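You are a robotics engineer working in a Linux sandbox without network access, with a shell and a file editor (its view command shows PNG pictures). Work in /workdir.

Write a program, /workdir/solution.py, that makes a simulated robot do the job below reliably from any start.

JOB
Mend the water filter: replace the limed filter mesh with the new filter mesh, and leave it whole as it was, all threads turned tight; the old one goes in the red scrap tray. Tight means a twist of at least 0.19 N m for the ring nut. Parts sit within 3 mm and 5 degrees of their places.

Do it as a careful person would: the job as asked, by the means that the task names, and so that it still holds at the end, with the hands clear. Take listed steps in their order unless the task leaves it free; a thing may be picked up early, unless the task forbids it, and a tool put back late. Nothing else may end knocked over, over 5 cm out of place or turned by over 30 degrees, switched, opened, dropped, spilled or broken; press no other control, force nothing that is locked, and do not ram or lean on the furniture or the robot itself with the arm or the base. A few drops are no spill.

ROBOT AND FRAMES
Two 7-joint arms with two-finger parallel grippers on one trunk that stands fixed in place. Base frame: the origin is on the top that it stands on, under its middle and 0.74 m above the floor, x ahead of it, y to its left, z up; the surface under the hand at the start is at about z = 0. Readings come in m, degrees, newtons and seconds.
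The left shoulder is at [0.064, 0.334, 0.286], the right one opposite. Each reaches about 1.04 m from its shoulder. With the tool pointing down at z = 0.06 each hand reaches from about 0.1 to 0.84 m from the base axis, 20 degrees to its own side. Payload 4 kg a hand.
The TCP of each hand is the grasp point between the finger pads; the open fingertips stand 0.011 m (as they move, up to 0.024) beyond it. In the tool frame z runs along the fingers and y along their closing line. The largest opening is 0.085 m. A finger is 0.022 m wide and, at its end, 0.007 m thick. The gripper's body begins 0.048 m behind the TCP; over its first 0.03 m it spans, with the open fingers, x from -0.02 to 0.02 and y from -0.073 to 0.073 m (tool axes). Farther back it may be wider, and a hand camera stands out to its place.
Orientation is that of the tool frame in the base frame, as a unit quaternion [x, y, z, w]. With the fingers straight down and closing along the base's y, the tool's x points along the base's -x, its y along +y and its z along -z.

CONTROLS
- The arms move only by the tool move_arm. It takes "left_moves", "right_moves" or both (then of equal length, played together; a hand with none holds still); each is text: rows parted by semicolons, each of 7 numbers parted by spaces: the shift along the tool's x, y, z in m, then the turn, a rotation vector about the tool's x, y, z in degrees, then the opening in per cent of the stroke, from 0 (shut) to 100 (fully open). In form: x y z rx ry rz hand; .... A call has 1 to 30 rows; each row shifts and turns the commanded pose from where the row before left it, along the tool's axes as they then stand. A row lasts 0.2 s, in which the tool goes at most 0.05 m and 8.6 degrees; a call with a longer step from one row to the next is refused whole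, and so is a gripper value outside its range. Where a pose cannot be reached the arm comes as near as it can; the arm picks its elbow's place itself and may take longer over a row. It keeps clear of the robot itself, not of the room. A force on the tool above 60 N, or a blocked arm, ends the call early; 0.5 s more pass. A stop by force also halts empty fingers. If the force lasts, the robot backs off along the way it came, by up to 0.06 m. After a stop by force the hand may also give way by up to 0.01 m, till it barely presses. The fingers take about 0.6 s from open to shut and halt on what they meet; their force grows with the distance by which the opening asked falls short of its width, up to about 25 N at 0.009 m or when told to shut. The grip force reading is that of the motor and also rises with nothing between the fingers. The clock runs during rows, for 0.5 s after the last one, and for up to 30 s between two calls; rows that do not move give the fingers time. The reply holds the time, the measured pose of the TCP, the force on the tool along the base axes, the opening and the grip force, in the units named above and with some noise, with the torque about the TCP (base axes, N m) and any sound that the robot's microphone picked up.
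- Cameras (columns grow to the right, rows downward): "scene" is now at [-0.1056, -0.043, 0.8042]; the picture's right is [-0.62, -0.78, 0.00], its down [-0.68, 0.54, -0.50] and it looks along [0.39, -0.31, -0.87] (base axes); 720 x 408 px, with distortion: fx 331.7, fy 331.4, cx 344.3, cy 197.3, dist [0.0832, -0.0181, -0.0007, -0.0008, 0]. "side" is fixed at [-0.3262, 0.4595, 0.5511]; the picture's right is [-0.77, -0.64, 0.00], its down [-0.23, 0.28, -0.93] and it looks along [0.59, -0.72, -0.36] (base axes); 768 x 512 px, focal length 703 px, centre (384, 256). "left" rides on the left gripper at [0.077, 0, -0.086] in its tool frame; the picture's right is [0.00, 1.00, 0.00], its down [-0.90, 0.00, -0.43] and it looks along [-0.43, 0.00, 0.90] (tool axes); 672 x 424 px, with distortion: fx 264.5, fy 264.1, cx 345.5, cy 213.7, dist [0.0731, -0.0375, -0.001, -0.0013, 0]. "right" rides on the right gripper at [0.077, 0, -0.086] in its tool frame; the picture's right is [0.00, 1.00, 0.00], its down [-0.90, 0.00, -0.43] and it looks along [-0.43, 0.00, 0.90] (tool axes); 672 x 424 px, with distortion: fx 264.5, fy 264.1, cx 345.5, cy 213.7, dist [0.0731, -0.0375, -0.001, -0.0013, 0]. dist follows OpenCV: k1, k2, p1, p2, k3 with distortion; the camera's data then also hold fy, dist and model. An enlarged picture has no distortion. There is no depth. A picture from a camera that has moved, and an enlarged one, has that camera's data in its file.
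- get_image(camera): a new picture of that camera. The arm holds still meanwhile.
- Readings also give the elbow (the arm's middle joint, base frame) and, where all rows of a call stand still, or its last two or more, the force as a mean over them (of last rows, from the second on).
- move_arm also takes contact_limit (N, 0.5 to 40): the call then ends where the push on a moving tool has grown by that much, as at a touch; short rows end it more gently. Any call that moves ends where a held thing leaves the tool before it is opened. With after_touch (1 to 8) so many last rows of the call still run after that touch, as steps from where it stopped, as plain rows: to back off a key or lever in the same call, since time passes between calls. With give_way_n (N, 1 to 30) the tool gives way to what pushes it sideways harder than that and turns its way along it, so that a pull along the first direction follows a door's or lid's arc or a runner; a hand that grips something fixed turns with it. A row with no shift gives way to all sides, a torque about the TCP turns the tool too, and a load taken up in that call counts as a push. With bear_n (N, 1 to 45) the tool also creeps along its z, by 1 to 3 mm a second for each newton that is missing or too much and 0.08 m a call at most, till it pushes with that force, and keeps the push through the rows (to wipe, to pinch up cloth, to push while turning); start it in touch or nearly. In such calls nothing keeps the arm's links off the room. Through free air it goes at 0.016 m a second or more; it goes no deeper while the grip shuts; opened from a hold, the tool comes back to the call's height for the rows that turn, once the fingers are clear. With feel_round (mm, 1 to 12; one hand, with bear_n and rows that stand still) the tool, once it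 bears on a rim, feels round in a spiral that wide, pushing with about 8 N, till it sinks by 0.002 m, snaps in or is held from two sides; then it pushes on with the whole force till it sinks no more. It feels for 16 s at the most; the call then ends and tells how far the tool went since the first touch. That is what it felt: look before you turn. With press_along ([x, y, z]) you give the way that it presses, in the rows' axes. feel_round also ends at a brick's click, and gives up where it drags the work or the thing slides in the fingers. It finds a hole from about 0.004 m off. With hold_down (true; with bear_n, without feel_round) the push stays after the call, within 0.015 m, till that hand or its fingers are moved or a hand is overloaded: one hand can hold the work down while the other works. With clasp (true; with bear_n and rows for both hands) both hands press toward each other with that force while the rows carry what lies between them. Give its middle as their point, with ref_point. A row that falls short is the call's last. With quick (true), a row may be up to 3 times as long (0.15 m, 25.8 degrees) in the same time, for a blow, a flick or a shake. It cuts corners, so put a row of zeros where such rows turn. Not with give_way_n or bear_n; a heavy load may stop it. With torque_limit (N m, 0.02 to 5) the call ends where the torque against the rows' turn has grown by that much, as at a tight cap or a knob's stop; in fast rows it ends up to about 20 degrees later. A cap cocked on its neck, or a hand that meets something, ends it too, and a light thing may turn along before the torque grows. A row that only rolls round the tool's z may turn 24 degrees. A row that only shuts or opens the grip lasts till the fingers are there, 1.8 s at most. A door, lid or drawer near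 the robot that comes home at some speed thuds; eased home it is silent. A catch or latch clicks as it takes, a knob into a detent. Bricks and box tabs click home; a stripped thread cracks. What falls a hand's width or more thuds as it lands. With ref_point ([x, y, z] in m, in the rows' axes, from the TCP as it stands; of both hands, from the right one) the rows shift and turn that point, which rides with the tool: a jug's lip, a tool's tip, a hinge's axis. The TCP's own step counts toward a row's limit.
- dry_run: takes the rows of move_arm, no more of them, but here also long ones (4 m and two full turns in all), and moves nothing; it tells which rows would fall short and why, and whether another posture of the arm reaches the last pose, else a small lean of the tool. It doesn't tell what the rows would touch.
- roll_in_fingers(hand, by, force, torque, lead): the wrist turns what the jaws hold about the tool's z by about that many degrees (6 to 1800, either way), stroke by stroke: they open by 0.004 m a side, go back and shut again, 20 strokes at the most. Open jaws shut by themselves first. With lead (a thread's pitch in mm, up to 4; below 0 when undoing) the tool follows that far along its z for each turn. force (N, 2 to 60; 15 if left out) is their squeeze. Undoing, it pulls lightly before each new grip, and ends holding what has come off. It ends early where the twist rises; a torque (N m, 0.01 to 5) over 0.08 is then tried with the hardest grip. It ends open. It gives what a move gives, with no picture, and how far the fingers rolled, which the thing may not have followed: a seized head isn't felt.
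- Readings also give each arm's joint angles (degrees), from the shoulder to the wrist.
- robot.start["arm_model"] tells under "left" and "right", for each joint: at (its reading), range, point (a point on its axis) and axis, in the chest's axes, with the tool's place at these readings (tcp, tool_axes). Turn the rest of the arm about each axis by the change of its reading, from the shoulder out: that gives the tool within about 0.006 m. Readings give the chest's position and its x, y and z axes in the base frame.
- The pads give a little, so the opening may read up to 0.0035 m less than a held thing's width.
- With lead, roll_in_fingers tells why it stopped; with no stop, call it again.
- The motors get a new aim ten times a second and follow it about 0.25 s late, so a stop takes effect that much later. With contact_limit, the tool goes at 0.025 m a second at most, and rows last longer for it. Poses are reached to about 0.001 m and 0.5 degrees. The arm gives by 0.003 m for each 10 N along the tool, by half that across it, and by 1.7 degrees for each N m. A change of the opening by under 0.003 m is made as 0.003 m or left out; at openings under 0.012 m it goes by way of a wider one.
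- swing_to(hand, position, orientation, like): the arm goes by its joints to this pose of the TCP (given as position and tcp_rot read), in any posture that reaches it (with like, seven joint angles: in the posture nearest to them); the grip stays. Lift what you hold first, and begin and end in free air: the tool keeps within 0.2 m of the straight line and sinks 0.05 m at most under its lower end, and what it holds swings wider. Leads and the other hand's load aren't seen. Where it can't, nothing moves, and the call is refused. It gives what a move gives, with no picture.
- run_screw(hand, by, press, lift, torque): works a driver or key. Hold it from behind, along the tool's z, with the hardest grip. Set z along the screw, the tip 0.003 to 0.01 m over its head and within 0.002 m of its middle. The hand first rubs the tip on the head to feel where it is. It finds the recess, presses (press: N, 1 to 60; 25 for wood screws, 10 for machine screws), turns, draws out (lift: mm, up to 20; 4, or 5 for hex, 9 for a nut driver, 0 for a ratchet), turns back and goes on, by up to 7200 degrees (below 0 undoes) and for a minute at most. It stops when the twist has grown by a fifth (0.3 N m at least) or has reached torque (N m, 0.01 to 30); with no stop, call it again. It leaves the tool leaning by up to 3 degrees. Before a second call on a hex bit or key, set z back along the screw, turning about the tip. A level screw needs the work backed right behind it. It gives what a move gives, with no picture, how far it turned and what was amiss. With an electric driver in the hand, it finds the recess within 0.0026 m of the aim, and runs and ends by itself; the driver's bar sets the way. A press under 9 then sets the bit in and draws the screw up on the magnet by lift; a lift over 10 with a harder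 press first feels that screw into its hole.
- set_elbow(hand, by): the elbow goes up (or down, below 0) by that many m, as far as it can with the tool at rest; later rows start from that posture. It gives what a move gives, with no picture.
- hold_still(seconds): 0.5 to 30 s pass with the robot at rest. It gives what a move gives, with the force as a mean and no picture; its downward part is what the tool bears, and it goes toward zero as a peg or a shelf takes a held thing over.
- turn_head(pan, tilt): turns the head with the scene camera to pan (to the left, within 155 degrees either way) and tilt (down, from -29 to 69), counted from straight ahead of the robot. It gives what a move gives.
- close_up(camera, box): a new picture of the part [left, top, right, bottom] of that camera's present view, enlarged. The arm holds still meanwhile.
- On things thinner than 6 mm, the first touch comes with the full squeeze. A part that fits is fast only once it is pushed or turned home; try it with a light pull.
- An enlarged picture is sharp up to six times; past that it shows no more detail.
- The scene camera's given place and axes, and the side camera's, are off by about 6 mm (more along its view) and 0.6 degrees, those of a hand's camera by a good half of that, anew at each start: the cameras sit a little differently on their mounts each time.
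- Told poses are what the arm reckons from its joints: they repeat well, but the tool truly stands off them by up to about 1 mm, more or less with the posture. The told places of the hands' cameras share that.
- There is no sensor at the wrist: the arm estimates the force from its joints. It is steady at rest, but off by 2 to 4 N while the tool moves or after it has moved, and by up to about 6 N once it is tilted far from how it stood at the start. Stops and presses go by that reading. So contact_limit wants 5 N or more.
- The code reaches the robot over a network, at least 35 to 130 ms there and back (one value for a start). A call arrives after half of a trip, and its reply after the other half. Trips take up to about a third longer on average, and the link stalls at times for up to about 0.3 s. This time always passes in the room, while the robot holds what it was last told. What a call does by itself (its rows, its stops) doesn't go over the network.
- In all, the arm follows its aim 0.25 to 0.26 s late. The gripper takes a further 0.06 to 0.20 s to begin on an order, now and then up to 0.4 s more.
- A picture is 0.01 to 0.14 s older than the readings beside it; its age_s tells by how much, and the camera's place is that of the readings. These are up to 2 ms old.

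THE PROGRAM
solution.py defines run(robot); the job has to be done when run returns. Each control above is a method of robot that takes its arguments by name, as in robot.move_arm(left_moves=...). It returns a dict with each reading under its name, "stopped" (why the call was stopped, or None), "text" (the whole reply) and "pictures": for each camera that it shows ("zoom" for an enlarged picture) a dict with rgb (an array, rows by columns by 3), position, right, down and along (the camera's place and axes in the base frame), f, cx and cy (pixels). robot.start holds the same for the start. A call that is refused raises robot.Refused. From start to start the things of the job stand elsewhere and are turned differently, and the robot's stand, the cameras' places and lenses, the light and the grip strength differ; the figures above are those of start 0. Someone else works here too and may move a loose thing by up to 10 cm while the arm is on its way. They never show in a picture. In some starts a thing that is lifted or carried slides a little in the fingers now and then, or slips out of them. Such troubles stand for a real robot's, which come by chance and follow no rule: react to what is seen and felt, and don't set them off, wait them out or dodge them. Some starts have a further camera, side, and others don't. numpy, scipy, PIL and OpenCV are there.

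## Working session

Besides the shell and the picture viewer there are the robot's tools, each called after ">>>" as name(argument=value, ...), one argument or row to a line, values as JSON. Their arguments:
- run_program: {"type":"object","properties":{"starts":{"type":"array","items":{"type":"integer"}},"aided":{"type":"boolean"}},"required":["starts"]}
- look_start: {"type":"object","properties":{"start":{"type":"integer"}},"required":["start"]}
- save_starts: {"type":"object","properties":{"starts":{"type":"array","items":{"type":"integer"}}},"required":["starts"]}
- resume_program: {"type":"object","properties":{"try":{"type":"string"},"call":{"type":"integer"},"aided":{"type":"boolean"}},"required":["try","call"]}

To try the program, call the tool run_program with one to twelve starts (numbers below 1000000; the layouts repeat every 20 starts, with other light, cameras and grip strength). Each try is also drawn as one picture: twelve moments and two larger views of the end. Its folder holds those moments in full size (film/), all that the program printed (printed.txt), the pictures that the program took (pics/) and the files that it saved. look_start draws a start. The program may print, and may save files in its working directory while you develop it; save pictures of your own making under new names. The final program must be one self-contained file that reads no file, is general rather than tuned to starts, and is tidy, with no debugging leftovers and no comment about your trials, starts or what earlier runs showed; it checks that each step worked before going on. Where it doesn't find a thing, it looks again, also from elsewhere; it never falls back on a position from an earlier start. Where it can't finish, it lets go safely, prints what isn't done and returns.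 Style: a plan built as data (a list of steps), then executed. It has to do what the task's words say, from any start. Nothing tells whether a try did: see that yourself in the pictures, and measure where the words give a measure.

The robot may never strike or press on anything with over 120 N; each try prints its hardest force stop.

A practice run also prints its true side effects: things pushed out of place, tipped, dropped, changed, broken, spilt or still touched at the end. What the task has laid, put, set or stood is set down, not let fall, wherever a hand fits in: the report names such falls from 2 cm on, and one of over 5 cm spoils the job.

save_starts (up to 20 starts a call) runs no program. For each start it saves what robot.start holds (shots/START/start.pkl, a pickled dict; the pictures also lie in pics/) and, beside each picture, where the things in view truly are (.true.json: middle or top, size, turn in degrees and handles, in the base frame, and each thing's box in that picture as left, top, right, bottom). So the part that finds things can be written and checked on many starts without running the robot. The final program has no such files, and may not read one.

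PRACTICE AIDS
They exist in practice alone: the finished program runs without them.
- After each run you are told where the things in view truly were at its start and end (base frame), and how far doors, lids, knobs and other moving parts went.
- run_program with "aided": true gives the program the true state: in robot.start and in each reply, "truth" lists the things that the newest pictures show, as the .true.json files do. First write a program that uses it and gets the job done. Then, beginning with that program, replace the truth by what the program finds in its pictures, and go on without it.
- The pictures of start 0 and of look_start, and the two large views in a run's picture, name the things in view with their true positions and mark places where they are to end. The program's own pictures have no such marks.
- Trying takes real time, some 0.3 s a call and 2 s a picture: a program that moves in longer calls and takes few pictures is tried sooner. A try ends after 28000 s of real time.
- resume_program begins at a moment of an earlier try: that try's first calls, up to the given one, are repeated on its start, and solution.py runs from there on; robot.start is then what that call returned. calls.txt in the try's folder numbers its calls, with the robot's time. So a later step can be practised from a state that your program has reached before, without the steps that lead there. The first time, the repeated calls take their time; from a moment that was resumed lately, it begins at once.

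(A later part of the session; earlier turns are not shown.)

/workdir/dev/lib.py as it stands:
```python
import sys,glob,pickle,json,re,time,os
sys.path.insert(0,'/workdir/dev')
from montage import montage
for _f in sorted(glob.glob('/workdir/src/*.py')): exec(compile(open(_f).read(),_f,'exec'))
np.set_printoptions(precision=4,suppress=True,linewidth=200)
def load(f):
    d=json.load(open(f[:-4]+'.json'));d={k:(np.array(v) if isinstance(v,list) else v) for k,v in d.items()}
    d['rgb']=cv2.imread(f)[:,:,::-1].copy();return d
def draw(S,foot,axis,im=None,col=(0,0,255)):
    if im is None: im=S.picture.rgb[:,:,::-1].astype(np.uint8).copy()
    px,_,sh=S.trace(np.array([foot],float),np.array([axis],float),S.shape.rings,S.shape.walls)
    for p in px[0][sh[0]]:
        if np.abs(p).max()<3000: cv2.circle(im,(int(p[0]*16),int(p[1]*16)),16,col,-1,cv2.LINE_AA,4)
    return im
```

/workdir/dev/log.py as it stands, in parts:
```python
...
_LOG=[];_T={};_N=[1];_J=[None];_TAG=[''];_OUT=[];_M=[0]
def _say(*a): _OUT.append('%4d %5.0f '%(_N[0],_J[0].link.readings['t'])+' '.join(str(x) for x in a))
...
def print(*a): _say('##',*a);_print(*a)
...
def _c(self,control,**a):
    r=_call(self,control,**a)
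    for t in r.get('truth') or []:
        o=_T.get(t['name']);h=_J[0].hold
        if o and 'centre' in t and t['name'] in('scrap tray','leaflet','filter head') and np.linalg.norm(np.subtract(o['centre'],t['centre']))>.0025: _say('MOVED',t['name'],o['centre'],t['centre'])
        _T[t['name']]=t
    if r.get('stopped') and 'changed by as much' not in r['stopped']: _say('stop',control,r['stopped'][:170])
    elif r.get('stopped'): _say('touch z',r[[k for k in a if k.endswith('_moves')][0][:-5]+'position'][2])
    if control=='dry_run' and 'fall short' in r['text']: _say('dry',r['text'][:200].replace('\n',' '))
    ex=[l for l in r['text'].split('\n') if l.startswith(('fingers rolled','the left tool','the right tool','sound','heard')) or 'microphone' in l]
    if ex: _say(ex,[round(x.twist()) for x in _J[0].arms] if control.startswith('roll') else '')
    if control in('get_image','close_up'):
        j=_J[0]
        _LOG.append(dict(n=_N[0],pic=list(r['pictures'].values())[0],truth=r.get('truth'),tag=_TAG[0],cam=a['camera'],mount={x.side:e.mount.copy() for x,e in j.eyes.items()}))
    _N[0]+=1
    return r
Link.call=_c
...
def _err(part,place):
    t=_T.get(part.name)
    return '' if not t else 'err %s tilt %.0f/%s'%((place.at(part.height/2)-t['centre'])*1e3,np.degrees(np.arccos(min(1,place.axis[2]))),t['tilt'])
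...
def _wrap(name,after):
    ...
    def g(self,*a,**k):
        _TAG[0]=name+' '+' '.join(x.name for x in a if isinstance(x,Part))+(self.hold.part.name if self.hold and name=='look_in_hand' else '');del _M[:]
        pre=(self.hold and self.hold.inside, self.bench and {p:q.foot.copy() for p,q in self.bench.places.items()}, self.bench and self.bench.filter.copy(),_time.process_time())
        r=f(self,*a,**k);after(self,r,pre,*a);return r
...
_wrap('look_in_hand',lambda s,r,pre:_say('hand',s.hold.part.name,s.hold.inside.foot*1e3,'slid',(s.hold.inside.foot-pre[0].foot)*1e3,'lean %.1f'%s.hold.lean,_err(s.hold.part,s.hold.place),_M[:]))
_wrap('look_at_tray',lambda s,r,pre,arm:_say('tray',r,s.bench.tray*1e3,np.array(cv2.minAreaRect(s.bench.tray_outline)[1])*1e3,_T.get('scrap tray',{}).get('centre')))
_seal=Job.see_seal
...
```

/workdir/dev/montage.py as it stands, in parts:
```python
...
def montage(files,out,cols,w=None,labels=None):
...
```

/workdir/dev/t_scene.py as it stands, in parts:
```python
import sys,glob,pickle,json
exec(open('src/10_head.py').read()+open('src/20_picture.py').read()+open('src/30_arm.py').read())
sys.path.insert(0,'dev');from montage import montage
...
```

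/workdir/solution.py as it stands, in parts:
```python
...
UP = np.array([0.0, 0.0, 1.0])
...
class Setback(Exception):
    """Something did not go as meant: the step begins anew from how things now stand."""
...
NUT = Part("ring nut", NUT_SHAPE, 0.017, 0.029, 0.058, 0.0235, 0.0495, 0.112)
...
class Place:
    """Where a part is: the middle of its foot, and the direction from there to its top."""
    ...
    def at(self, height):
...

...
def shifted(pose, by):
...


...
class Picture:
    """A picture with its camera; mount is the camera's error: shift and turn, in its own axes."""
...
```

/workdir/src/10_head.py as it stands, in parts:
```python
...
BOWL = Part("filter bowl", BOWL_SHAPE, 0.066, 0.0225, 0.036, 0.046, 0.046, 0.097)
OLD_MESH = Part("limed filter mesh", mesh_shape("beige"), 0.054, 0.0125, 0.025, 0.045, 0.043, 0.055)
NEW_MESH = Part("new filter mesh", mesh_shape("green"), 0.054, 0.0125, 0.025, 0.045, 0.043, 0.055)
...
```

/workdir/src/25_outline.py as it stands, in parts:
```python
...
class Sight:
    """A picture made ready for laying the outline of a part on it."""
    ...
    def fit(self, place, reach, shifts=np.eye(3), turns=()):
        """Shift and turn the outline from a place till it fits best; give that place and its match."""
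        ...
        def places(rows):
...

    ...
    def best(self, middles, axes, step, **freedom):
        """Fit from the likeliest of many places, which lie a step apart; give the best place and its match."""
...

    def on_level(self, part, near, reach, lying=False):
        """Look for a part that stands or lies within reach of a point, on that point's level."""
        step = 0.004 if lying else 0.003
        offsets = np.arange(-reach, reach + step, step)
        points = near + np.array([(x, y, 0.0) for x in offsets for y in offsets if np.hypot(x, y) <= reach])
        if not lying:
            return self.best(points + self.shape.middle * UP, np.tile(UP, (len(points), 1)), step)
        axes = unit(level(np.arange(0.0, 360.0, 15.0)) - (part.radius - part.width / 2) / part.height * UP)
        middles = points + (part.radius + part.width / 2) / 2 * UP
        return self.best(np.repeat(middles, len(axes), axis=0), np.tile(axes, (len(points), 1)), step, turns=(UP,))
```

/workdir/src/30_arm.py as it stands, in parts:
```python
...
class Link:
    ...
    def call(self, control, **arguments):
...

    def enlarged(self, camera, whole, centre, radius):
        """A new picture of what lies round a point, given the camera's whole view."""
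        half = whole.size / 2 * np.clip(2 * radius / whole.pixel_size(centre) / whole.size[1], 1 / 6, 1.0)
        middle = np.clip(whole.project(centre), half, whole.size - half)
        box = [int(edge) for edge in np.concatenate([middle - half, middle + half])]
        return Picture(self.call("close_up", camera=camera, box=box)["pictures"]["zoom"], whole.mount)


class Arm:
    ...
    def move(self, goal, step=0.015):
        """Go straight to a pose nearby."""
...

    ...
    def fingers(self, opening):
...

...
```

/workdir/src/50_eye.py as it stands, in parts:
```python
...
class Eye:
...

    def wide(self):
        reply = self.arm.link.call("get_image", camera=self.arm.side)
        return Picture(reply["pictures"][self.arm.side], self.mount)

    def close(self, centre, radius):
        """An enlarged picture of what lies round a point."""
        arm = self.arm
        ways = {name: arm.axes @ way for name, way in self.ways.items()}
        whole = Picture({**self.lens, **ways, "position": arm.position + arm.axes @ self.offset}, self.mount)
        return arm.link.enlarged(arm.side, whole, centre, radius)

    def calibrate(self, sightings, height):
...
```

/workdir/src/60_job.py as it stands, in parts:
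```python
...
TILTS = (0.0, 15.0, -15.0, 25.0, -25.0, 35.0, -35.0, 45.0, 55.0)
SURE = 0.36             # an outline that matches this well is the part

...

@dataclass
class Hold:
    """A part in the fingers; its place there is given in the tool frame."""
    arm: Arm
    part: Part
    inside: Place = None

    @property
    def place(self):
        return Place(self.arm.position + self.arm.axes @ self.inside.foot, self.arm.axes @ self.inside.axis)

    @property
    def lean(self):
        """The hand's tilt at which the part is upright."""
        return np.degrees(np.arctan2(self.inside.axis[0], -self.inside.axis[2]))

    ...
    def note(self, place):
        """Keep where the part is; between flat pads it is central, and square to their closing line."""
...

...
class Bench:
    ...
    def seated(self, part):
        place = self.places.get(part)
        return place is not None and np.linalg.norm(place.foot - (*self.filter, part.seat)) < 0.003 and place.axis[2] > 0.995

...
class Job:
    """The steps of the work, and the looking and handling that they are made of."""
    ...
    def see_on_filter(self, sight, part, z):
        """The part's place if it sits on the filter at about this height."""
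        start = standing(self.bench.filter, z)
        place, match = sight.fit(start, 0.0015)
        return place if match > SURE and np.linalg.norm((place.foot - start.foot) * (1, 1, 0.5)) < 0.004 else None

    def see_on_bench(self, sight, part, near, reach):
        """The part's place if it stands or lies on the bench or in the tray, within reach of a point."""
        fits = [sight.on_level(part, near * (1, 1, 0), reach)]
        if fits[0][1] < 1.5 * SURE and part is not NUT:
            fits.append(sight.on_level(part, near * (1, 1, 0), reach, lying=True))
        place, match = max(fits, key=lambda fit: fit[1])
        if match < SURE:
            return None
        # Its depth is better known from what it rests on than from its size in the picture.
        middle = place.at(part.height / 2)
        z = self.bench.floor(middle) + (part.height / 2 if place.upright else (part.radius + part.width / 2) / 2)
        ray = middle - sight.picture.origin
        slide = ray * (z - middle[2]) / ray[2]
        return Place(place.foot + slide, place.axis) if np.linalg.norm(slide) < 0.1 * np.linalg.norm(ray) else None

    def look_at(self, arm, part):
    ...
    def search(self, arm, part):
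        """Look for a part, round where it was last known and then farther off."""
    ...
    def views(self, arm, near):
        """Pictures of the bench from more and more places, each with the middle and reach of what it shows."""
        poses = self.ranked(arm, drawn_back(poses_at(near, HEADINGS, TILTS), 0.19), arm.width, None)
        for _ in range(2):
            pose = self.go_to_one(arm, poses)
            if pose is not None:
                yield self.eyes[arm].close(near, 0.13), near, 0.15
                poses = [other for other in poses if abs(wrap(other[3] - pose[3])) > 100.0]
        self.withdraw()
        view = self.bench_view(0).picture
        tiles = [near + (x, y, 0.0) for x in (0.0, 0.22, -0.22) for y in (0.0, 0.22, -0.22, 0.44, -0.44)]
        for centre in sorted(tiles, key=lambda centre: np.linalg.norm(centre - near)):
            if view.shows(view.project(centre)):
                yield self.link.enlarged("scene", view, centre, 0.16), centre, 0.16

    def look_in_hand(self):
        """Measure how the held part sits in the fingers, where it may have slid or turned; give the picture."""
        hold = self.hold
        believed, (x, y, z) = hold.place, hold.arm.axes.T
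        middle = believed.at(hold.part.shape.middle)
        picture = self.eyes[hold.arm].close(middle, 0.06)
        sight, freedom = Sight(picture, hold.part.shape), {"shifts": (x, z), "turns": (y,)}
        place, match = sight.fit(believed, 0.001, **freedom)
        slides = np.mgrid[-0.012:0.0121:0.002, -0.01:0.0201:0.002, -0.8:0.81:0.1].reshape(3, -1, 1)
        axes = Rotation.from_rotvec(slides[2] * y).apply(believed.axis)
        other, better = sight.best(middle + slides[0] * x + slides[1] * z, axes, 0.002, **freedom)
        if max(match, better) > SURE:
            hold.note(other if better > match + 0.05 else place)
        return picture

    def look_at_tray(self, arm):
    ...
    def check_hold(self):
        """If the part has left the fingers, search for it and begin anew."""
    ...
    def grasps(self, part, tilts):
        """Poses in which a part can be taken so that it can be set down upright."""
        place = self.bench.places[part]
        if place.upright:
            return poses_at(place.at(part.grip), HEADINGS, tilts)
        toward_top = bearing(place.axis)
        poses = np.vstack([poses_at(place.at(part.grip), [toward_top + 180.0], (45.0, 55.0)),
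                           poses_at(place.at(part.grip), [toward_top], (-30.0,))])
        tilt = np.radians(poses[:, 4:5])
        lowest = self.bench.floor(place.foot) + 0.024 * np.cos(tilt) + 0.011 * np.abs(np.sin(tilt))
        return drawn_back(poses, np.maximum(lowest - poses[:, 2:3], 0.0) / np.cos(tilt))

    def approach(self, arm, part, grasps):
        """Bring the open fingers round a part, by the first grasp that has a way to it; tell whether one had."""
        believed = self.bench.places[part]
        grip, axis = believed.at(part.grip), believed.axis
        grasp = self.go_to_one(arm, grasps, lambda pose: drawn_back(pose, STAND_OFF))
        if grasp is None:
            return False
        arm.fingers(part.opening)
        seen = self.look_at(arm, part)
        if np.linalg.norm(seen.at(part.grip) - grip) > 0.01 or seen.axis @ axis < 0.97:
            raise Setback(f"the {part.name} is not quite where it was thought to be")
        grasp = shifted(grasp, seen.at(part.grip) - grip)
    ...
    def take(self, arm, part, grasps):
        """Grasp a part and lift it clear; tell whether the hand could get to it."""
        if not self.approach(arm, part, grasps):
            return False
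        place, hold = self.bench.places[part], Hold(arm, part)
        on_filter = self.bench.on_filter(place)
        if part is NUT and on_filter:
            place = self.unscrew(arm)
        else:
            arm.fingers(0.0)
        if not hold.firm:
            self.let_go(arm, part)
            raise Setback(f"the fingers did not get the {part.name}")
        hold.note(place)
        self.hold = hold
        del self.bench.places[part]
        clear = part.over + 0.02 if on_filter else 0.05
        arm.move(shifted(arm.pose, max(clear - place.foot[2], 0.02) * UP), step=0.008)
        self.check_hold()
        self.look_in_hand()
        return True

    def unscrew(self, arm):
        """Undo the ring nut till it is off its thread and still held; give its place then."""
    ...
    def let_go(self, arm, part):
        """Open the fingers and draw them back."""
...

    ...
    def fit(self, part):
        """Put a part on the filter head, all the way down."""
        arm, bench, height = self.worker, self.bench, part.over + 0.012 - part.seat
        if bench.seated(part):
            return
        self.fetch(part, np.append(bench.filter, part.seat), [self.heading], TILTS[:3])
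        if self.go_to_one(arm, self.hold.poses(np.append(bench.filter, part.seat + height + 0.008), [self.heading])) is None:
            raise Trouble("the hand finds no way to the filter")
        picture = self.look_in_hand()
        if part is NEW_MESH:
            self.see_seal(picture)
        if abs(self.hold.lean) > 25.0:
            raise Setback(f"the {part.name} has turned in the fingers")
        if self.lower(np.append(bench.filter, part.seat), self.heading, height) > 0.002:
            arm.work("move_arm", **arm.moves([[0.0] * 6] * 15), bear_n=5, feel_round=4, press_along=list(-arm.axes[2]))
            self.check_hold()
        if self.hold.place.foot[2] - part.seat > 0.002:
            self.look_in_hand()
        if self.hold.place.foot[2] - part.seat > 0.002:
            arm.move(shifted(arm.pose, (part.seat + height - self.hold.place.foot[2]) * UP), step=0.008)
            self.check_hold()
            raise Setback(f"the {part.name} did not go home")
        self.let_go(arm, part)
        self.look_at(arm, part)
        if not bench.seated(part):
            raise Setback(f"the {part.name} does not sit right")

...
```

```bash
cd /workdir && python3 - <<'EOF'
import re
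def sub(f,a,b,n=1):
    s=open(f).read();assert s.count(a)>=1,(f,a);open(f,'w').write(s.replace(a,b) if n==0 else s.replace(a,b,n))
sub('src/50_eye.py','''    def wide(self):
        reply = self.arm.link.call("get_image", camera=self.arm.side)
        return Picture(reply["pictures"][self.arm.side], self.mount)

    def close(self, centre, radius):
        """An enlarged picture of what lies round a point."""
        arm = self.arm
        ways = {name: arm.axes @ way for name, way in self.ways.items()}
        whole = Picture({**self.lens, **ways, "position": arm.position + arm.axes @ self.offset}, self.mount)
        return arm.link.enlarged(arm.side, whole, centre, radius)
''','''    def placed(self, data):
        """A picture whose camera is placed by the arm's readings, so that seeing and moving agree."""
        return Picture({**data, "position": self.arm.position + self.arm.axes @ self.offset}, self.mount)

    def wide(self):
        return self.placed(self.arm.link.call("get_image", camera=self.arm.side)["pictures"][self.arm.side])

    def close(self, centre, radius):
        """An enlarged picture of what lies round a point."""
        whole = self.placed({**self.lens, **{name: self.arm.axes @ way for name, way in self.ways.items()}})
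        return self.placed(self.arm.link.enlarged(self.arm.side, whole, centre, radius))
''')
sub('src/30_arm.py','''        return Picture(self.call("close_up", camera=camera, box=box)["pictures"]["zoom"], whole.mount)''','''        return self.call("close_up", camera=camera, box=box)["pictures"]["zoom"]''')
sub('src/30_arm.py','"""A new picture of what lies round a point, given the camera\'s whole view."""','"""The data of a new picture of what lies round a point, given the camera\'s whole view."""')
sub('src/60_job.py','yield self.link.enlarged("scene", view, centre, 0.16), centre, 0.16','yield Picture(self.link.enlarged("scene", view, centre, 0.16)), centre, 0.16')
sub('src/60_job.py','''@dataclass
class Hold:
    """A part in the fingers; its place there is given in the tool frame."""
    arm: Arm
    part: Part
    inside: Place = None
''','''class Hold:
    """A part in the fingers; its place there, and how far off the camera sees it, are in the tool frame."""

    def __init__(self, arm, part, place):
        self.arm, self.part, self.inside, self.bias = arm, part, None, np.zeros(3)
        self.note(place)
''')
sub('src/60_job.py','''        place, match = sight.fit(start, 0.0015)
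        return place if match > SURE and np.linalg.norm((place.foot - start.foot) * (1, 1, 0.5)) < 0.004 else None
''','''        place, match = sight.fit(start, 0.0015)
        if match < SURE or np.linalg.norm((place.foot - start.foot) * (1, 1, 0.4)) > 0.004:
            return None
        return sight.lowered(place, part.seat - place.foot[2]) if part is not NUT and abs(part.seat - place.foot[2]) < SEATED else place
''')
sub('src/60_job.py','''        ray = middle - sight.picture.origin
        slide = ray * (z - middle[2]) / ray[2]
        return Place(place.foot + slide, place.axis) if np.linalg.norm(slide) < 0.1 * np.linalg.norm(ray) else None
''','''        return sight.lowered(place, z - middle[2]) if abs(z - middle[2]) < 0.1 * (sight.picture.origin[2] - z) else None
''')
sub('src/60_job.py','sight.lowered','sight.raised',0)
sub('src/25_outline.py','''    def on_level(self, part''','''    def raised(self, place, by):
        """A place moved along the line of sight till it is so much higher."""
        ray = place.at(self.shape.middle) - self.picture.origin
        return Place(place.foot + ray * by / ray[2], place.axis)

    def on_level(self, part''')
sub('src/60_job.py','''    def look_in_hand(self):
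        """Measure how the held part sits in the fingers, where it may have slid or turned; give the picture."""
        hold = self.hold
        believed, (x, y, z) = hold.place, hold.arm.axes.T
        middle = believed.at(hold.part.shape.middle)
        picture = self.eyes[hold.arm].close(middle, 0.06)
        sight, freedom = Sight(picture, hold.part.shape), {"shifts": (x, z), "turns": (y,)}
        place, match = sight.fit(believed, 0.001, **freedom)
        slides = np.mgrid[-0.012:0.0121:0.002, -0.01:0.0201:0.002, -0.8:0.81:0.1].reshape(3, -1, 1)
        axes = Rotation.from_rotvec(slides[2] * y).apply(believed.axis)
        other, better = sight.best(middle + slides[0] * x + slides[1] * z, axes, 0.002, **freedom)
        if max(match, better) > SURE:
            hold.note(other if better > match + 0.05 else place)
        return picture
''','''    def see_in_hand(self):
        """A picture of the held part, and the place at which it shows there, or None."""
        hold = self.hold
        believed, (x, y, z) = Place(hold.place.foot + hold.arm.axes @ hold.bias, hold.place.axis), hold.arm.axes.T
        middle = believed.at(hold.part.shape.middle)
        picture = self.eyes[hold.arm].close(middle, 0.06)
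        sight = Sight(picture, hold.part.shape)
        place, match = sight.fit(believed, 0.0015, turns=(y,))
        slides = np.mgrid[-0.012:0.0121:0.002, -0.01:0.0201:0.002, -0.8:0.81:0.1].reshape(3, -1, 1)
        axes = Rotation.from_rotvec(slides[2] * y).apply(believed.axis)
        other, better = sight.best(middle + slides[0] * x + slides[1] * z + (place.foot - believed.foot) @ y * y, axes, 0.002, turns=(y,))
        return picture, None if max(match, better) < SURE else other if better > match + 0.05 else place

    def look_in_hand(self):
        """Measure how the held part sits in the fingers, where it may have slid or turned; give the picture."""
        hold, lean = self.hold, self.hold.lean
        picture, seen = self.see_in_hand()
        if seen:
            hold.note(Place(seen.foot - hold.arm.axes @ hold.bias, seen.axis))
        if abs(hold.lean - lean) > 8.0:
            raise Setback(f"the {hold.part.name} has turned in the fingers")
        return picture
''')
sub('src/60_job.py','''        place, hold = self.bench.places[part], Hold(arm, part)
        on_filter = self.bench.on_filter(place)
        if part is NUT and on_filter:
            place = self.unscrew(arm)
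        else:
            arm.fingers(0.0)
        if not hold.firm:
            self.let_go(arm, part)
            raise Setback(f"the fingers did not get the {part.name}")
        hold.note(place)
        self.hold = hold
        del self.bench.places[part]
        clear = part.over + 0.02 if on_filter else 0.05
        arm.move(shifted(arm.pose, max(clear - place.foot[2], 0.02) * UP), step=0.008)
        self.check_hold()
        self.look_in_hand()
        return True
''','''        place = self.bench.places[part]
        on_filter = self.bench.on_filter(place)
        if part is NUT and on_filter:
            place = self.unscrew(arm)
        else:
            arm.fingers(0.0)
        hold = Hold(arm, part, place)
        if not hold.firm:
            self.let_go(arm, part)
            raise Setback(f"the fingers did not get the {part.name}")
        self.hold = hold
        del self.bench.places[part]
        # The part has not moved yet, so its first sight tells how far off the camera sees it.
        _, seen = self.see_in_hand()
        if seen and np.linalg.norm(seen.at(part.grip) - place.at(part.grip)) < 0.008:
            hold.bias = (seen.at(part.grip) - hold.place.at(part.grip)) @ arm.axes
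        clear = part.over + 0.02 if on_filter else 0.05
        arm.move(shifted(arm.pose, max(clear - place.foot[2], 0.02) * UP), step=0.008)
        self.check_hold()
        return True
''')
sub('src/60_job.py','''        if abs(self.hold.lean) > 25.0:
            raise Setback(f"the {part.name} has turned in the fingers")
''','')
sub('src/60_job.py','''        if self.hold.place.foot[2] - part.seat > 0.002:
            self.look_in_hand()
        if self.hold.place.foot[2] - part.seat > 0.002:''','''        if self.hold.place.foot[2] - part.seat > 0.002:
            self.look_in_hand()
        if self.hold.place.foot[2] - part.seat > 0.003:''')
sub('src/60_job.py','''np.linalg.norm(place.foot - (*self.filter, part.seat)) < 0.003 and place.axis[2] > 0.995''','''self.on_filter(place) and place.foot[2] - part.seat < SEATED''')
sub('src/60_job.py','''SURE = 0.36 ''','''SEATED = 0.004          # a part seen this near to its seat is on it; one that has caught stands much higher
SURE = 0.36 ''')
# logging
sub('dev/log.py','''    if control in('get_image','close_up'):
        j=_J[0]
        _LOG.append(dict(n=_N[0],pic=list(r['pictures'].values())[0],''','''    if control in('get_image','close_up'):
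        j=_J[0];pic=dict(list(r['pictures'].values())[0])
        for x,e in j.eyes.items():
            if x.side==a['camera']: pic['position']=x.position+x.axes@e.offset
        _LOG.append(dict(n=_N[0],pic=pic,tool={x.side:(x.position,x.axes,x.width) for x in j.arms},hold=j.hold and (j.hold.part.name,j.hold.inside.foot,j.hold.inside.axis,j.hold.bias),''')
sub('dev/log.py',"""(self.hold.part.name if self.hold and name=='look_in_hand' else '')""","""(self.hold.part.name if self.hold and name.endswith('_in_hand') else '')""")
sub('dev/log.py',"""_wrap('look_at_tray'""","""_see=Job.see_in_hand
def _sh(self):
    first=not _TAG[0].startswith('look_in_hand')
    if first: _TAG[0]='see_in_hand '+self.hold.part.name;del _M[:]
    r=_see(self);h=self.hold
    if first: _say('ref ',h.part.name,r[1] and (r[1].at(h.part.grip)-h.place.at(h.part.grip))@h.arm.axes*1e3,'w %.1f'%(h.arm.width*1e3),_err(h.part,h.place),_M[:])
    _TAG[0]='-'
    return r
Job.see_in_hand=_sh
_wrap('look_at_tray'""")
EOF
cat src/*.py dev/log.py > solution.py && python3 -c "import solution" && python3 -m pyflakes solution.py 2>&1 | head
```

```text
python3.13: No module named pyflakes
```

>>> run_program(
  starts=[30,24,28,32,26,39],
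  aided=true,
)

```text
start 30: the program ran to its end; ended at 483 s after 198 calls; force stops 0; side effects: none; picture: runs/016_start30/film.png
truly, at the start (base frame, m): new filter mesh middle [0.881, 0.177, 0.027], turned -64.0 degrees; filter bowl middle [0.35, 0.085, 0.079], turned 180.0 degrees; ring nut middle [0.35, 0.085, 0.052], turned 180.0 degrees; limed filter mesh middle [0.35, 0.085, 0.07], turned 180.0 degrees; red scrap tray top [0.16, 0.07, 0.004], turned -180.0 degrees; filter head middle [0.35, 0.085, 0.032], turned 180.0 degrees; leaflet middle [0.595, -0.253, 0.133], turned -164.0 degrees; scrap tray middle [0.16, 0.07, 0.018], turned -180.0 degrees
truly, at the end (base frame, m): new filter mesh middle [0.35, 0.085, 0.07], turned -69.0 degrees; filter bowl middle [0.35, 0.085, 0.079], turned -180.0 degrees; ring nut middle [0.35, 0.085, 0.052], turned 61.0 degrees; limed filter mesh middle [0.161, 0.064, 0.031], turned -165.0 degrees; red scrap tray top [0.16, 0.07, 0.004], turned -180.0 degrees; leaflet middle [0.595, -0.253, 0.133], turned -164.0 degrees; filter head middle [0.35, 0.085, 0.032], turned -179.0 degrees
To fit the new mesh: the new filter mesh is not quite where it was thought to be; going on from there.
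The filter is mended.

start 24: the program ran to its end; ended at 418 s after 173 calls; force stops 0; side effects: none; picture: runs/016_start24/film.png
truly, at the start (base frame, m): new filter mesh middle [0.095, -0.095, 0.027], turned -156.0 degrees; filter bowl middle [0.165, -0.2, 0.079], turned -90.0 degrees; ring nut middle [0.165, -0.2, 0.052], turned -90.0 degrees; limed filter mesh middle [0.165, -0.2, 0.07], turned -90.0 degrees; red scrap tray top [0.18, -0.39, 0.004], turned -90.0 degrees; leaflet middle [0.51, 0.026, 0.133], turned -101.0 degrees; scrap tray middle [0.18, -0.39, 0.018], turned -90.0 degrees; filter head middle [0.165, -0.2, 0.032], turned -90.0 degrees
truly, at the end (base frame, m): new filter mesh middle [0.165, -0.2, 0.07], turned -11.0 degrees; filter bowl middle [0.165, -0.2, 0.079], turned -120.0 degrees; ring nut middle [0.165, -0.2, 0.052], turned 107.0 degrees; limed filter mesh middle [0.183, -0.392, 0.031], turned -165.0 degrees; red scrap tray top [0.18, -0.39, 0.004], turned -90.0 degrees; flange nut middle [0.565, 0.417, 0.009], turned -93.0 degrees; flange nut middle [0.565, 0.465, 0.009], turned -87.0 degrees; parts bin middle [0.615, 0.44, 0.035], turned -91.0 degrees; leaflet middle [0.51, 0.026, 0.133], turned -101.0 degrees; flange nut middle [0.615, 0.464, 0.009], turned -93.0 degrees; scrap tray middle [0.18, -0.39, 0.018], turned -90.0 degrees; filter head middle [0.165, -0.2, 0.032], turned -89.0 degrees; hex bolt middle [0.568, 0.549, 0.01], turned -83.0 degrees
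The filter is mended.

start 28: the program ran to its end; ended at 439 s after 183 calls; force stops 0; side effects: none; picture: runs/016_start28/film.png
truly, at the start (base frame, m): new filter mesh middle [0.056, 0.108, 0.027], turned 95.0 degrees; filter bowl middle [0.165, -0.1, 0.079], turned -90.0 degrees; ring nut middle [0.165, -0.1, 0.052], turned -90.0 degrees; limed filter mesh middle [0.165, -0.1, 0.07], turned -90.0 degrees; red scrap tray top [0.18, -0.29, 0.004], turned -90.0 degrees; leaflet middle [0.477, 0.083, 0.133], turned -72.0 degrees; scrap tray middle [0.18, -0.29, 0.018], turned -90.0 degrees; filter head middle [0.165, -0.1, 0.032], turned -90.0 degrees
truly, at the end (base frame, m): new filter mesh middle [0.165, -0.1, 0.07], turned -10.0 degrees; filter bowl middle [0.165, -0.1, 0.079], turned -90.0 degrees; ring nut middle [0.165, -0.1, 0.052], turned 150.0 degrees; limed filter mesh middle [0.174, -0.297, 0.031], turned -89.0 degrees; red scrap tray top [0.18, -0.29, 0.004], turned -90.0 degrees; leaflet middle [0.477, 0.083, 0.133], turned -72.0 degrees; flange nut middle [0.565, 0.517, 0.009], turned -93.0 degrees; scrap tray middle [0.18, -0.29, 0.018], turned -90.0 degrees; parts bin middle [0.615, 0.54, 0.035], turned -91.0 degrees; flange nut middle [0.565, 0.565, 0.009], turned -87.0 degrees
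To put the limed mesh in the scrap tray: the limed filter mesh has turned in the fingers; going on from there.
The filter is mended.

start 32: the program ran to its end; ended at 419 s after 176 calls; force stops 0; side effects: none; picture: runs/016_start32/film.png
truly, at the start (base frame, m): new filter mesh middle [0.166, 0.184, 0.027], turned -121.0 degrees; filter bowl middle [0.165, -0.1, 0.079], turned -90.0 degrees; ring nut middle [0.165, -0.1, 0.052], turned -90.0 degrees; limed filter mesh middle [0.165, -0.1, 0.07], turned -90.0 degrees; red scrap tray top [0.18, -0.29, 0.004], turned -90.0 degrees; leaflet middle [0.429, 0.118, 0.133], turned -71.0 degrees; scrap tray middle [0.18, -0.29, 0.018], turned -90.0 degrees
truly, at the end (base frame, m): new filter mesh middle [0.165, -0.1, 0.07], turned -137.0 degrees; filter bowl middle [0.165, -0.1, 0.079], turned -75.0 degrees; ring nut middle [0.165, -0.1, 0.052], turned 150.0 degrees; limed filter mesh middle [0.173, -0.3, 0.031], turned -90.0 degrees; red scrap tray top [0.18, -0.29, 0.004], turned -90.0 degrees; leaflet middle [0.429, 0.118, 0.133], turned -71.0 degrees; scrap tray middle [0.18, -0.29, 0.018], turned -90.0 degrees; parts bin middle [0.615, 0.54, 0.035], turned -91.0 degrees
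To put the limed mesh in the scrap tray: the limed filter mesh has turned in the fingers; going on from there.
The filter is mended.

start 26: the program ran to its end; ended at 424 s after 176 calls; force stops 0; side effects: none; picture: runs/016_start26/film.png
truly, at the start (base frame, m): new filter mesh middle [0.272, 0.135, 0.027], turned -127.0 degrees; filter bowl middle [0.215, -0.25, 0.079], turned -90.0 degrees; ring nut middle [0.215, -0.25, 0.052], turned -90.0 degrees; limed filter mesh middle [0.215, -0.25, 0.07], turned -90.0 degrees; red scrap tray top [0.23, -0.44, 0.004], turned -90.0 degrees; leaflet middle [0.559, 0.091, 0.133], turned -102.0 degrees; scrap tray middle [0.23, -0.44, 0.018], turned -90.0 degrees
truly, at the end (base frame, m): new filter mesh middle [0.215, -0.25, 0.07], turned -157.0 degrees; filter bowl middle [0.215, -0.25, 0.079], turned -90.0 degrees; ring nut middle [0.215, -0.25, 0.052], turned 151.0 degrees; limed filter mesh middle [0.227, -0.452, 0.031], turned -119.0 degrees; red scrap tray top [0.23, -0.44, 0.004], turned -90.0 degrees; leaflet middle [0.559, 0.091, 0.133], turned -102.0 degrees; filter head middle [0.215, -0.25, 0.032], turned -90.0 degrees; scrap tray middle [0.23, -0.44, 0.018], turned -90.0 degrees; parts bin middle [0.665, 0.39, 0.035], turned -91.0 degrees; flange nut middle [0.666, 0.413, 0.009], turned -93.0 degrees; hex bolt middle [0.619, 0.499, 0.01], turned -83.0 degrees
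To put the limed mesh in the scrap tray: the limed filter mesh has turned in the fingers; going on from there.
The filter is mended.

start 39: the program ran to its end; ended at 454 s after 192 calls; force stops 0; side effects: none; picture: runs/016_start39/film.png
truly, at the start (base frame, m): new filter mesh middle [0.063, 0.236, 0.027], turned -167.0 degrees; filter bowl middle [0.215, -0.15, 0.079], turned -90.0 degrees; ring nut middle [0.215, -0.15, 0.052], turned -90.0 degrees; limed filter mesh middle [0.215, -0.15, 0.07], turned -90.0 degrees; red scrap tray top [0.23, -0.34, 0.004], turned -90.0 degrees; leaflet middle [0.534, 0.1, 0.133], turned -76.0 degrees; filter head middle [0.215, -0.15, 0.032], turned -90.0 degrees
truly, at the end (base frame, m): new filter mesh middle [0.215, -0.15, 0.07], turned 134.0 degrees; filter bowl middle [0.215, -0.15, 0.079], turned -90.0 degrees; ring nut middle [0.215, -0.15, 0.052], turned 150.0 degrees; limed filter mesh middle [0.227, -0.337, 0.031], turned -90.0 degrees; red scrap tray top [0.23, -0.34, 0.004], turned -90.0 degrees; leaflet middle [0.534, 0.1, 0.133], turned -76.0 degrees; scrap tray middle [0.23, -0.34, 0.018], turned -90.0 degrees; filter head middle [0.215, -0.15, 0.032], turned -90.0 degrees
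The filter is mended.
```

```bash
cd /workdir && cat > dev/sum.py <<'EOF'
import sys,re,glob
import numpy as np
for run in sys.argv[1:]:
    print('=====',run)
    for l in open(run+'/log.txt'):
        l=l.rstrip();w=l.split()
        if len(w)<3: continue
        k=w[2];show=False
        def vec(name):
            m=re.search(name+r' \[([^\]]*)\]',l);return np.array([float(x) for x in m.group(1).split()]) if m else np.zeros(3)
        ms=re.findall(r'\[([-0-9., ]*)\]',l)
        if k in('##','MOVED','SEARCH','dry','cpu'): show=True
        elif k=='calib': l=re.sub(r'(misfit \S+).*',r'\1',l);show=True
        elif k=='stop': show=not any(s in l for s in('come off its thread','sank and bears again','rose to the torque'))
        elif k in('look','hand','ref'):
            best=max([float(x) for x in ms[-1].split(',') if x.strip()] or [0])
            show=np.linalg.norm(vec('err'))>3.5 or best<.45 or (k=='hand' and np.linalg.norm(vec('slid'))>2.5) or (k=='look' and np.linalg.norm(vec('shift'))>15) or 'None' in l
        elif 'since the first touch' in l: l=re.sub(r"\['the (\w+) tool went since the first touch:",'felt',l);show=True
        elif 'rolled' in l: show=abs(float(re.search(r'rolled: ([-0-9.]+)',l).group(1)))!=600 and '-200.0' not in l
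        elif k.startswith('['): show=True
        if show: print(re.sub(r' +',' ',l)[:210])
EOF
python3 dev/sum.py runs/016_*
```

```text
===== runs/016_start24
 24 49 calib left 5 [0.2 1. 2.1] [0.3 0.1 0.1] [ 165.1 -200.1 60. ] misfit 0.29
 38 134 ['fingers rolled: -180.0'] [0, -1]
 166 401 ['fingers rolled: 113.0'] [0, -61]
 174 418 ## The filter is mended.
 174 418 cpu 25.915752073
===== runs/016_start26
 24 47 calib left 5 [ 4.2 1.1 -1.4] [-0.1 -0.1 -0.1] [ 214.6 -249.6 60. ] misfit 0.35
 38 140 ['fingers rolled: -180.0'] [0, 0]
 84 212 ## To put the limed mesh in the scrap tray: the limed filter mesh has turned in the fingers; going on from there.
 89 218 hand limed filter mesh [-28.8 0. 38.5] slid [0.5 0. 0.6] lean 35.3 err [ 0.9 5.1 -2.8] tilt 0/11 [0.86, 0.79, 0.86, 0.86]
 169 408 ['fingers rolled: 95.0'] [0, -60]
 177 424 ## The filter is mended.
 177 424 cpu 27.835716358
===== runs/016_start28
 25 49 calib left 5 [1.6 1.1 1.2] [-0. 0.2 0. ] [ 165.2 -100. 60. ] misfit 0.30
 38 141 ['fingers rolled: -190.0'] [0, 0]
 88 219 ## To put the limed mesh in the scrap tray: the limed filter mesh has turned in the fingers; going on from there.
 176 422 ['fingers rolled: 115.0'] [0, -61]
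 184 439 ## The filter is mended.
 184 439 cpu 28.029594381
===== runs/016_start30
 23 45 calib right 5 [ 1.7 -2.5 0.3] [0.1 0.1 0. ] [350.2 85.1 60. ] misfit 0.39
 99 244 look l new filter mesh [876. 178. 0.] shift [-29.3 4.4 0. ] err [-5.2 1. 0. ] tilt 0/0 [0.96, 0.96, 0.96] cpu 1
 99 244 ## To fit the new mesh: the new filter mesh is not quite where it was thought to be; going on from there.
 118 284 hand new filter mesh [-33. 0. 25.6] slid [ 3.2 0. -0. ] lean 48.8 err [-0.7 0.6 2.4] tilt 6/0 [0.9, 0.82, 0.81, 0.9]
 192 468 ['fingers rolled: 107.0'] [-61, 0]
 199 482 ## The filter is mended.
 199 482 cpu 32.938357211
===== runs/016_start32
 23 46 calib left 5 [0.8 6.4 6.2] [ 0.2 -0. 0.1] [ 165.3 -100. 60. ] misfit 0.61
 37 139 ['fingers rolled: -190.0'] [0, -1]
 65 184 hand filter bowl [-0. 0. 46.7] slid [-0.7 0. 0.7] lean 0.1 err [-0.2 0.6 -1.2] tilt 0/1 [0.38, 0.38, 0.33, 0.34]
 86 215 ## To put the limed mesh in the scrap tray: the limed filter mesh has turned in the fingers; going on from there.
 91 220 hand limed filter mesh [-27.8 0. 37.9] slid [-0.5 0. 0.6] lean 34.4 err [ 2.3 4.2 -2.9] tilt 0/10 [0.69, 0.69, 0.69, 0.63]
 131 282 ref filter bowl [-0.1 -0.5 0.1] w 35.9 err [-0.5 0.3 0. ] tilt 0/0 [0.43, 0.43, 0.34, 0.43]
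 135 288 hand filter bowl [ 0.1 0. 45.4] slid [0. 0. 0.] lean -0.1 err [ 0.3 -0.3 -0.2] tilt 0/1 [0.32, 0.32, 0.3, 0.3]
 169 403 ['fingers rolled: 115.0'] [0, -61]
 177 419 ## The filter is mended.
 177 419 cpu 29.173760255
===== runs/016_start39
 25 47 calib left 5 [ 0.5 -1. 1.6] [ 0.1 -0.1 -0.1] [ 215. -149.7 60. ] misfit 0.37
 39 140 ['fingers rolled: -190.0'] [0, -1]
 185 437 ['fingers rolled: 107.0'] [0, -61]
 193 454 ## The filter is mended.
 193 454 cpu 31.389200958
```

```bash
cd /workdir && grep -h "limed" runs/016_start26/log.txt runs/016_start28/log.txt runs/016_start32/log.txt | cut -c1-200; grep -h "new filter" runs/016_start30/log.txt | cut -c1-200; python3 - <<'EOF'
exec(open('dev/lib.py').read())
PARTS={p.name:p for p in(NUT,BOWL,OLD_MESH,NEW_MESH)}
ims=[];labs=[]
for run in('26','28','32'):
    L=pickle.load(open(f'runs/016_start{run}/log.pkl','rb'))
    es=[e for e in L if 'in_hand limed' in e['tag']]
    for e in es[:3]:
        ims.append(np.asarray(e['pic']['rgb'])[:,:,::-1].copy());labs.append('%s %d %s'%(run,e['n'],e['tag']))
montage(ims,'view/a.png',3,labels=labs)
EOF
```

```text
  69   192 == put the limed mesh in the scrap tray
  73   196 look l limed filter mesh [ 215. -250.   43.] shift [-0.1  0.1  0. ] err [-0.5  0.4 -0. ] tilt 0/0 [0.92, 0.93] cpu 0
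  79   206 ref  limed filter mesh [-1.1  0.3  1.9] w 25.0 err [-0.6  0.4  0. ] tilt 0/1 [0.8, 0.84, 0.71, 0.8]
  84   212 ## To put the limed mesh in the scrap tray: the limed filter mesh has turned in the fingers; going on from there.
  89   218 hand limed filter mesh [-28.8   0.   38.5] slid [0.5 0.  0.6] lean 35.3 err [ 0.9  5.1 -2.8] tilt 0/11 [0.86, 0.79, 0.86, 0.86]
  96   230 look l limed filter mesh [ 227. -452.    4.] shift [ -2.7 -13.1   1.3] err [-0.3 -0.3  0. ] tilt 0/0 [0.79, 0.79, 0.79] cpu 1
  72   196 == put the limed mesh in the scrap tray
  77   203 look l limed filter mesh [ 164. -100.   43.] shift [-0.7  0.1  0. ] err [-0.5  0.1 -0. ] tilt 0/0 [0.95, 0.73] cpu 0
  83   212 ref  limed filter mesh [-4.4 -0.3  2.7] w 25.0 err [ 0.1 -0.3  0. ] tilt 0/0 [0.69, 0.69, 0.73, 0.77]
  88   219 ## To put the limed mesh in the scrap tray: the limed filter mesh has turned in the fingers; going on from there.
  93   224 hand limed filter mesh [-25.8   0.   36.2] slid [-0.2  0.   0.2] lean 35.7 err [ 1.1  3.1 -0. ] tilt 0/11 [0.75, 0.75, 0.73, 0.7]
 100   236 look l limed filter mesh [ 174. -297.    4.] shift [-5.4 -9.4 -1.7] err [-0.  -0.4  0. ] tilt 0/0 [0.7, 0.7, 0.7] cpu 1
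  72   194 == put the limed mesh in the scrap tray
  77   201 look l limed filter mesh [166. -99.  43.] shift [0.9 0.5 0. ] err [ 0.3  0.5 -0. ] tilt 0/0 [0.95, 0.72] cpu 0
  81   209 ref  limed filter mesh [-0.1 -0.7  0.8] w 24.9 err [0.3 0.5 0. ] tilt 0/1 [0.64, 0.64, 0.69, 0.67]
  86   215 ## To put the limed mesh in the scrap tray: the limed filter mesh has turned in the fingers; going on from there.
  91   220 hand limed filter mesh [-27.8   0.   37.9] slid [-0.5  0.   0.6] lean 34.4 err [ 2.3  4.2 -2.9] tilt 0/10 [0.69, 0.69, 0.69, 0.63]
  98   232 look l limed filter mesh [ 173. -300.    4.] shift [ -6.8 -10.8   1.1] err [0.4 0.3 0. ] tilt 0/0 [0.71, 0.71, 0.71] cpu 1
  99   244 look l new filter mesh [876. 178.   0.] shift [-29.3   4.4   0. ] err [-5.2  1.   0. ] tilt 0/0 [0.96, 0.96, 0.96] cpu 1
  99   244 ## To fit the new mesh: the new filter mesh is not quite where it was thought to be; going on from there.
 107   263 look r new filter mesh [881. 177.   0.] shift [ 5.3 -0.7  0. ] err [0.1 0.2 0. ] tilt 0/0 [0.89, 0.89, 0.89] cpu 1
 113   273 ref  new filter mesh [-0.1 -0.5  5. ] w 24.5 err [ 0.1  0.  -1. ] tilt 0/0 [0.82, 0.9, 0.9, 0.88]
 118   284 hand new filter mesh [-33.    0.   25.6] slid [ 3.2  0.  -0. ] lean 48.8 err [-0.7  0.6  2.4] tilt 6/0 [0.9, 0.82, 0.81, 0.9]
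 125   295 look r new filter mesh [508. 200.   0.] shift [-1.5  0.2 -3.1] err [0.4 0.1 0. ] tilt 0/0 [0.89, 0.89, 0.89] cpu 1
 130   302 look r new filter mesh [508. 200.   0.] shift [-0.7 -0.2  0. ] err [-0.3 -0.1  0. ] tilt 0/0 [0.87, 0.87, 0.88] cpu 1
 134   310 ref  new filter mesh [-0.2 -0.3  1. ] w 24.8 err [-0.1 -0.3 -0. ] tilt 0/0 [0.81, 0.81, 0.81, 0.81]
 138   317 hand new filter mesh [-0.6  0.  44.8] slid [ 0.1  0.  -0.1] lean -0.1 err [-0.3  0.3  0.3] tilt 0/0 [0.8, 0.8, 0.8, 0.8]
 145   328 look r new filter mesh [349.  85.  43.] shift [-0.2  0.3 -0. ] err [-0.6  0.2 -0. ] tilt 0/0 [0.64, 0.87] cpu 0
```

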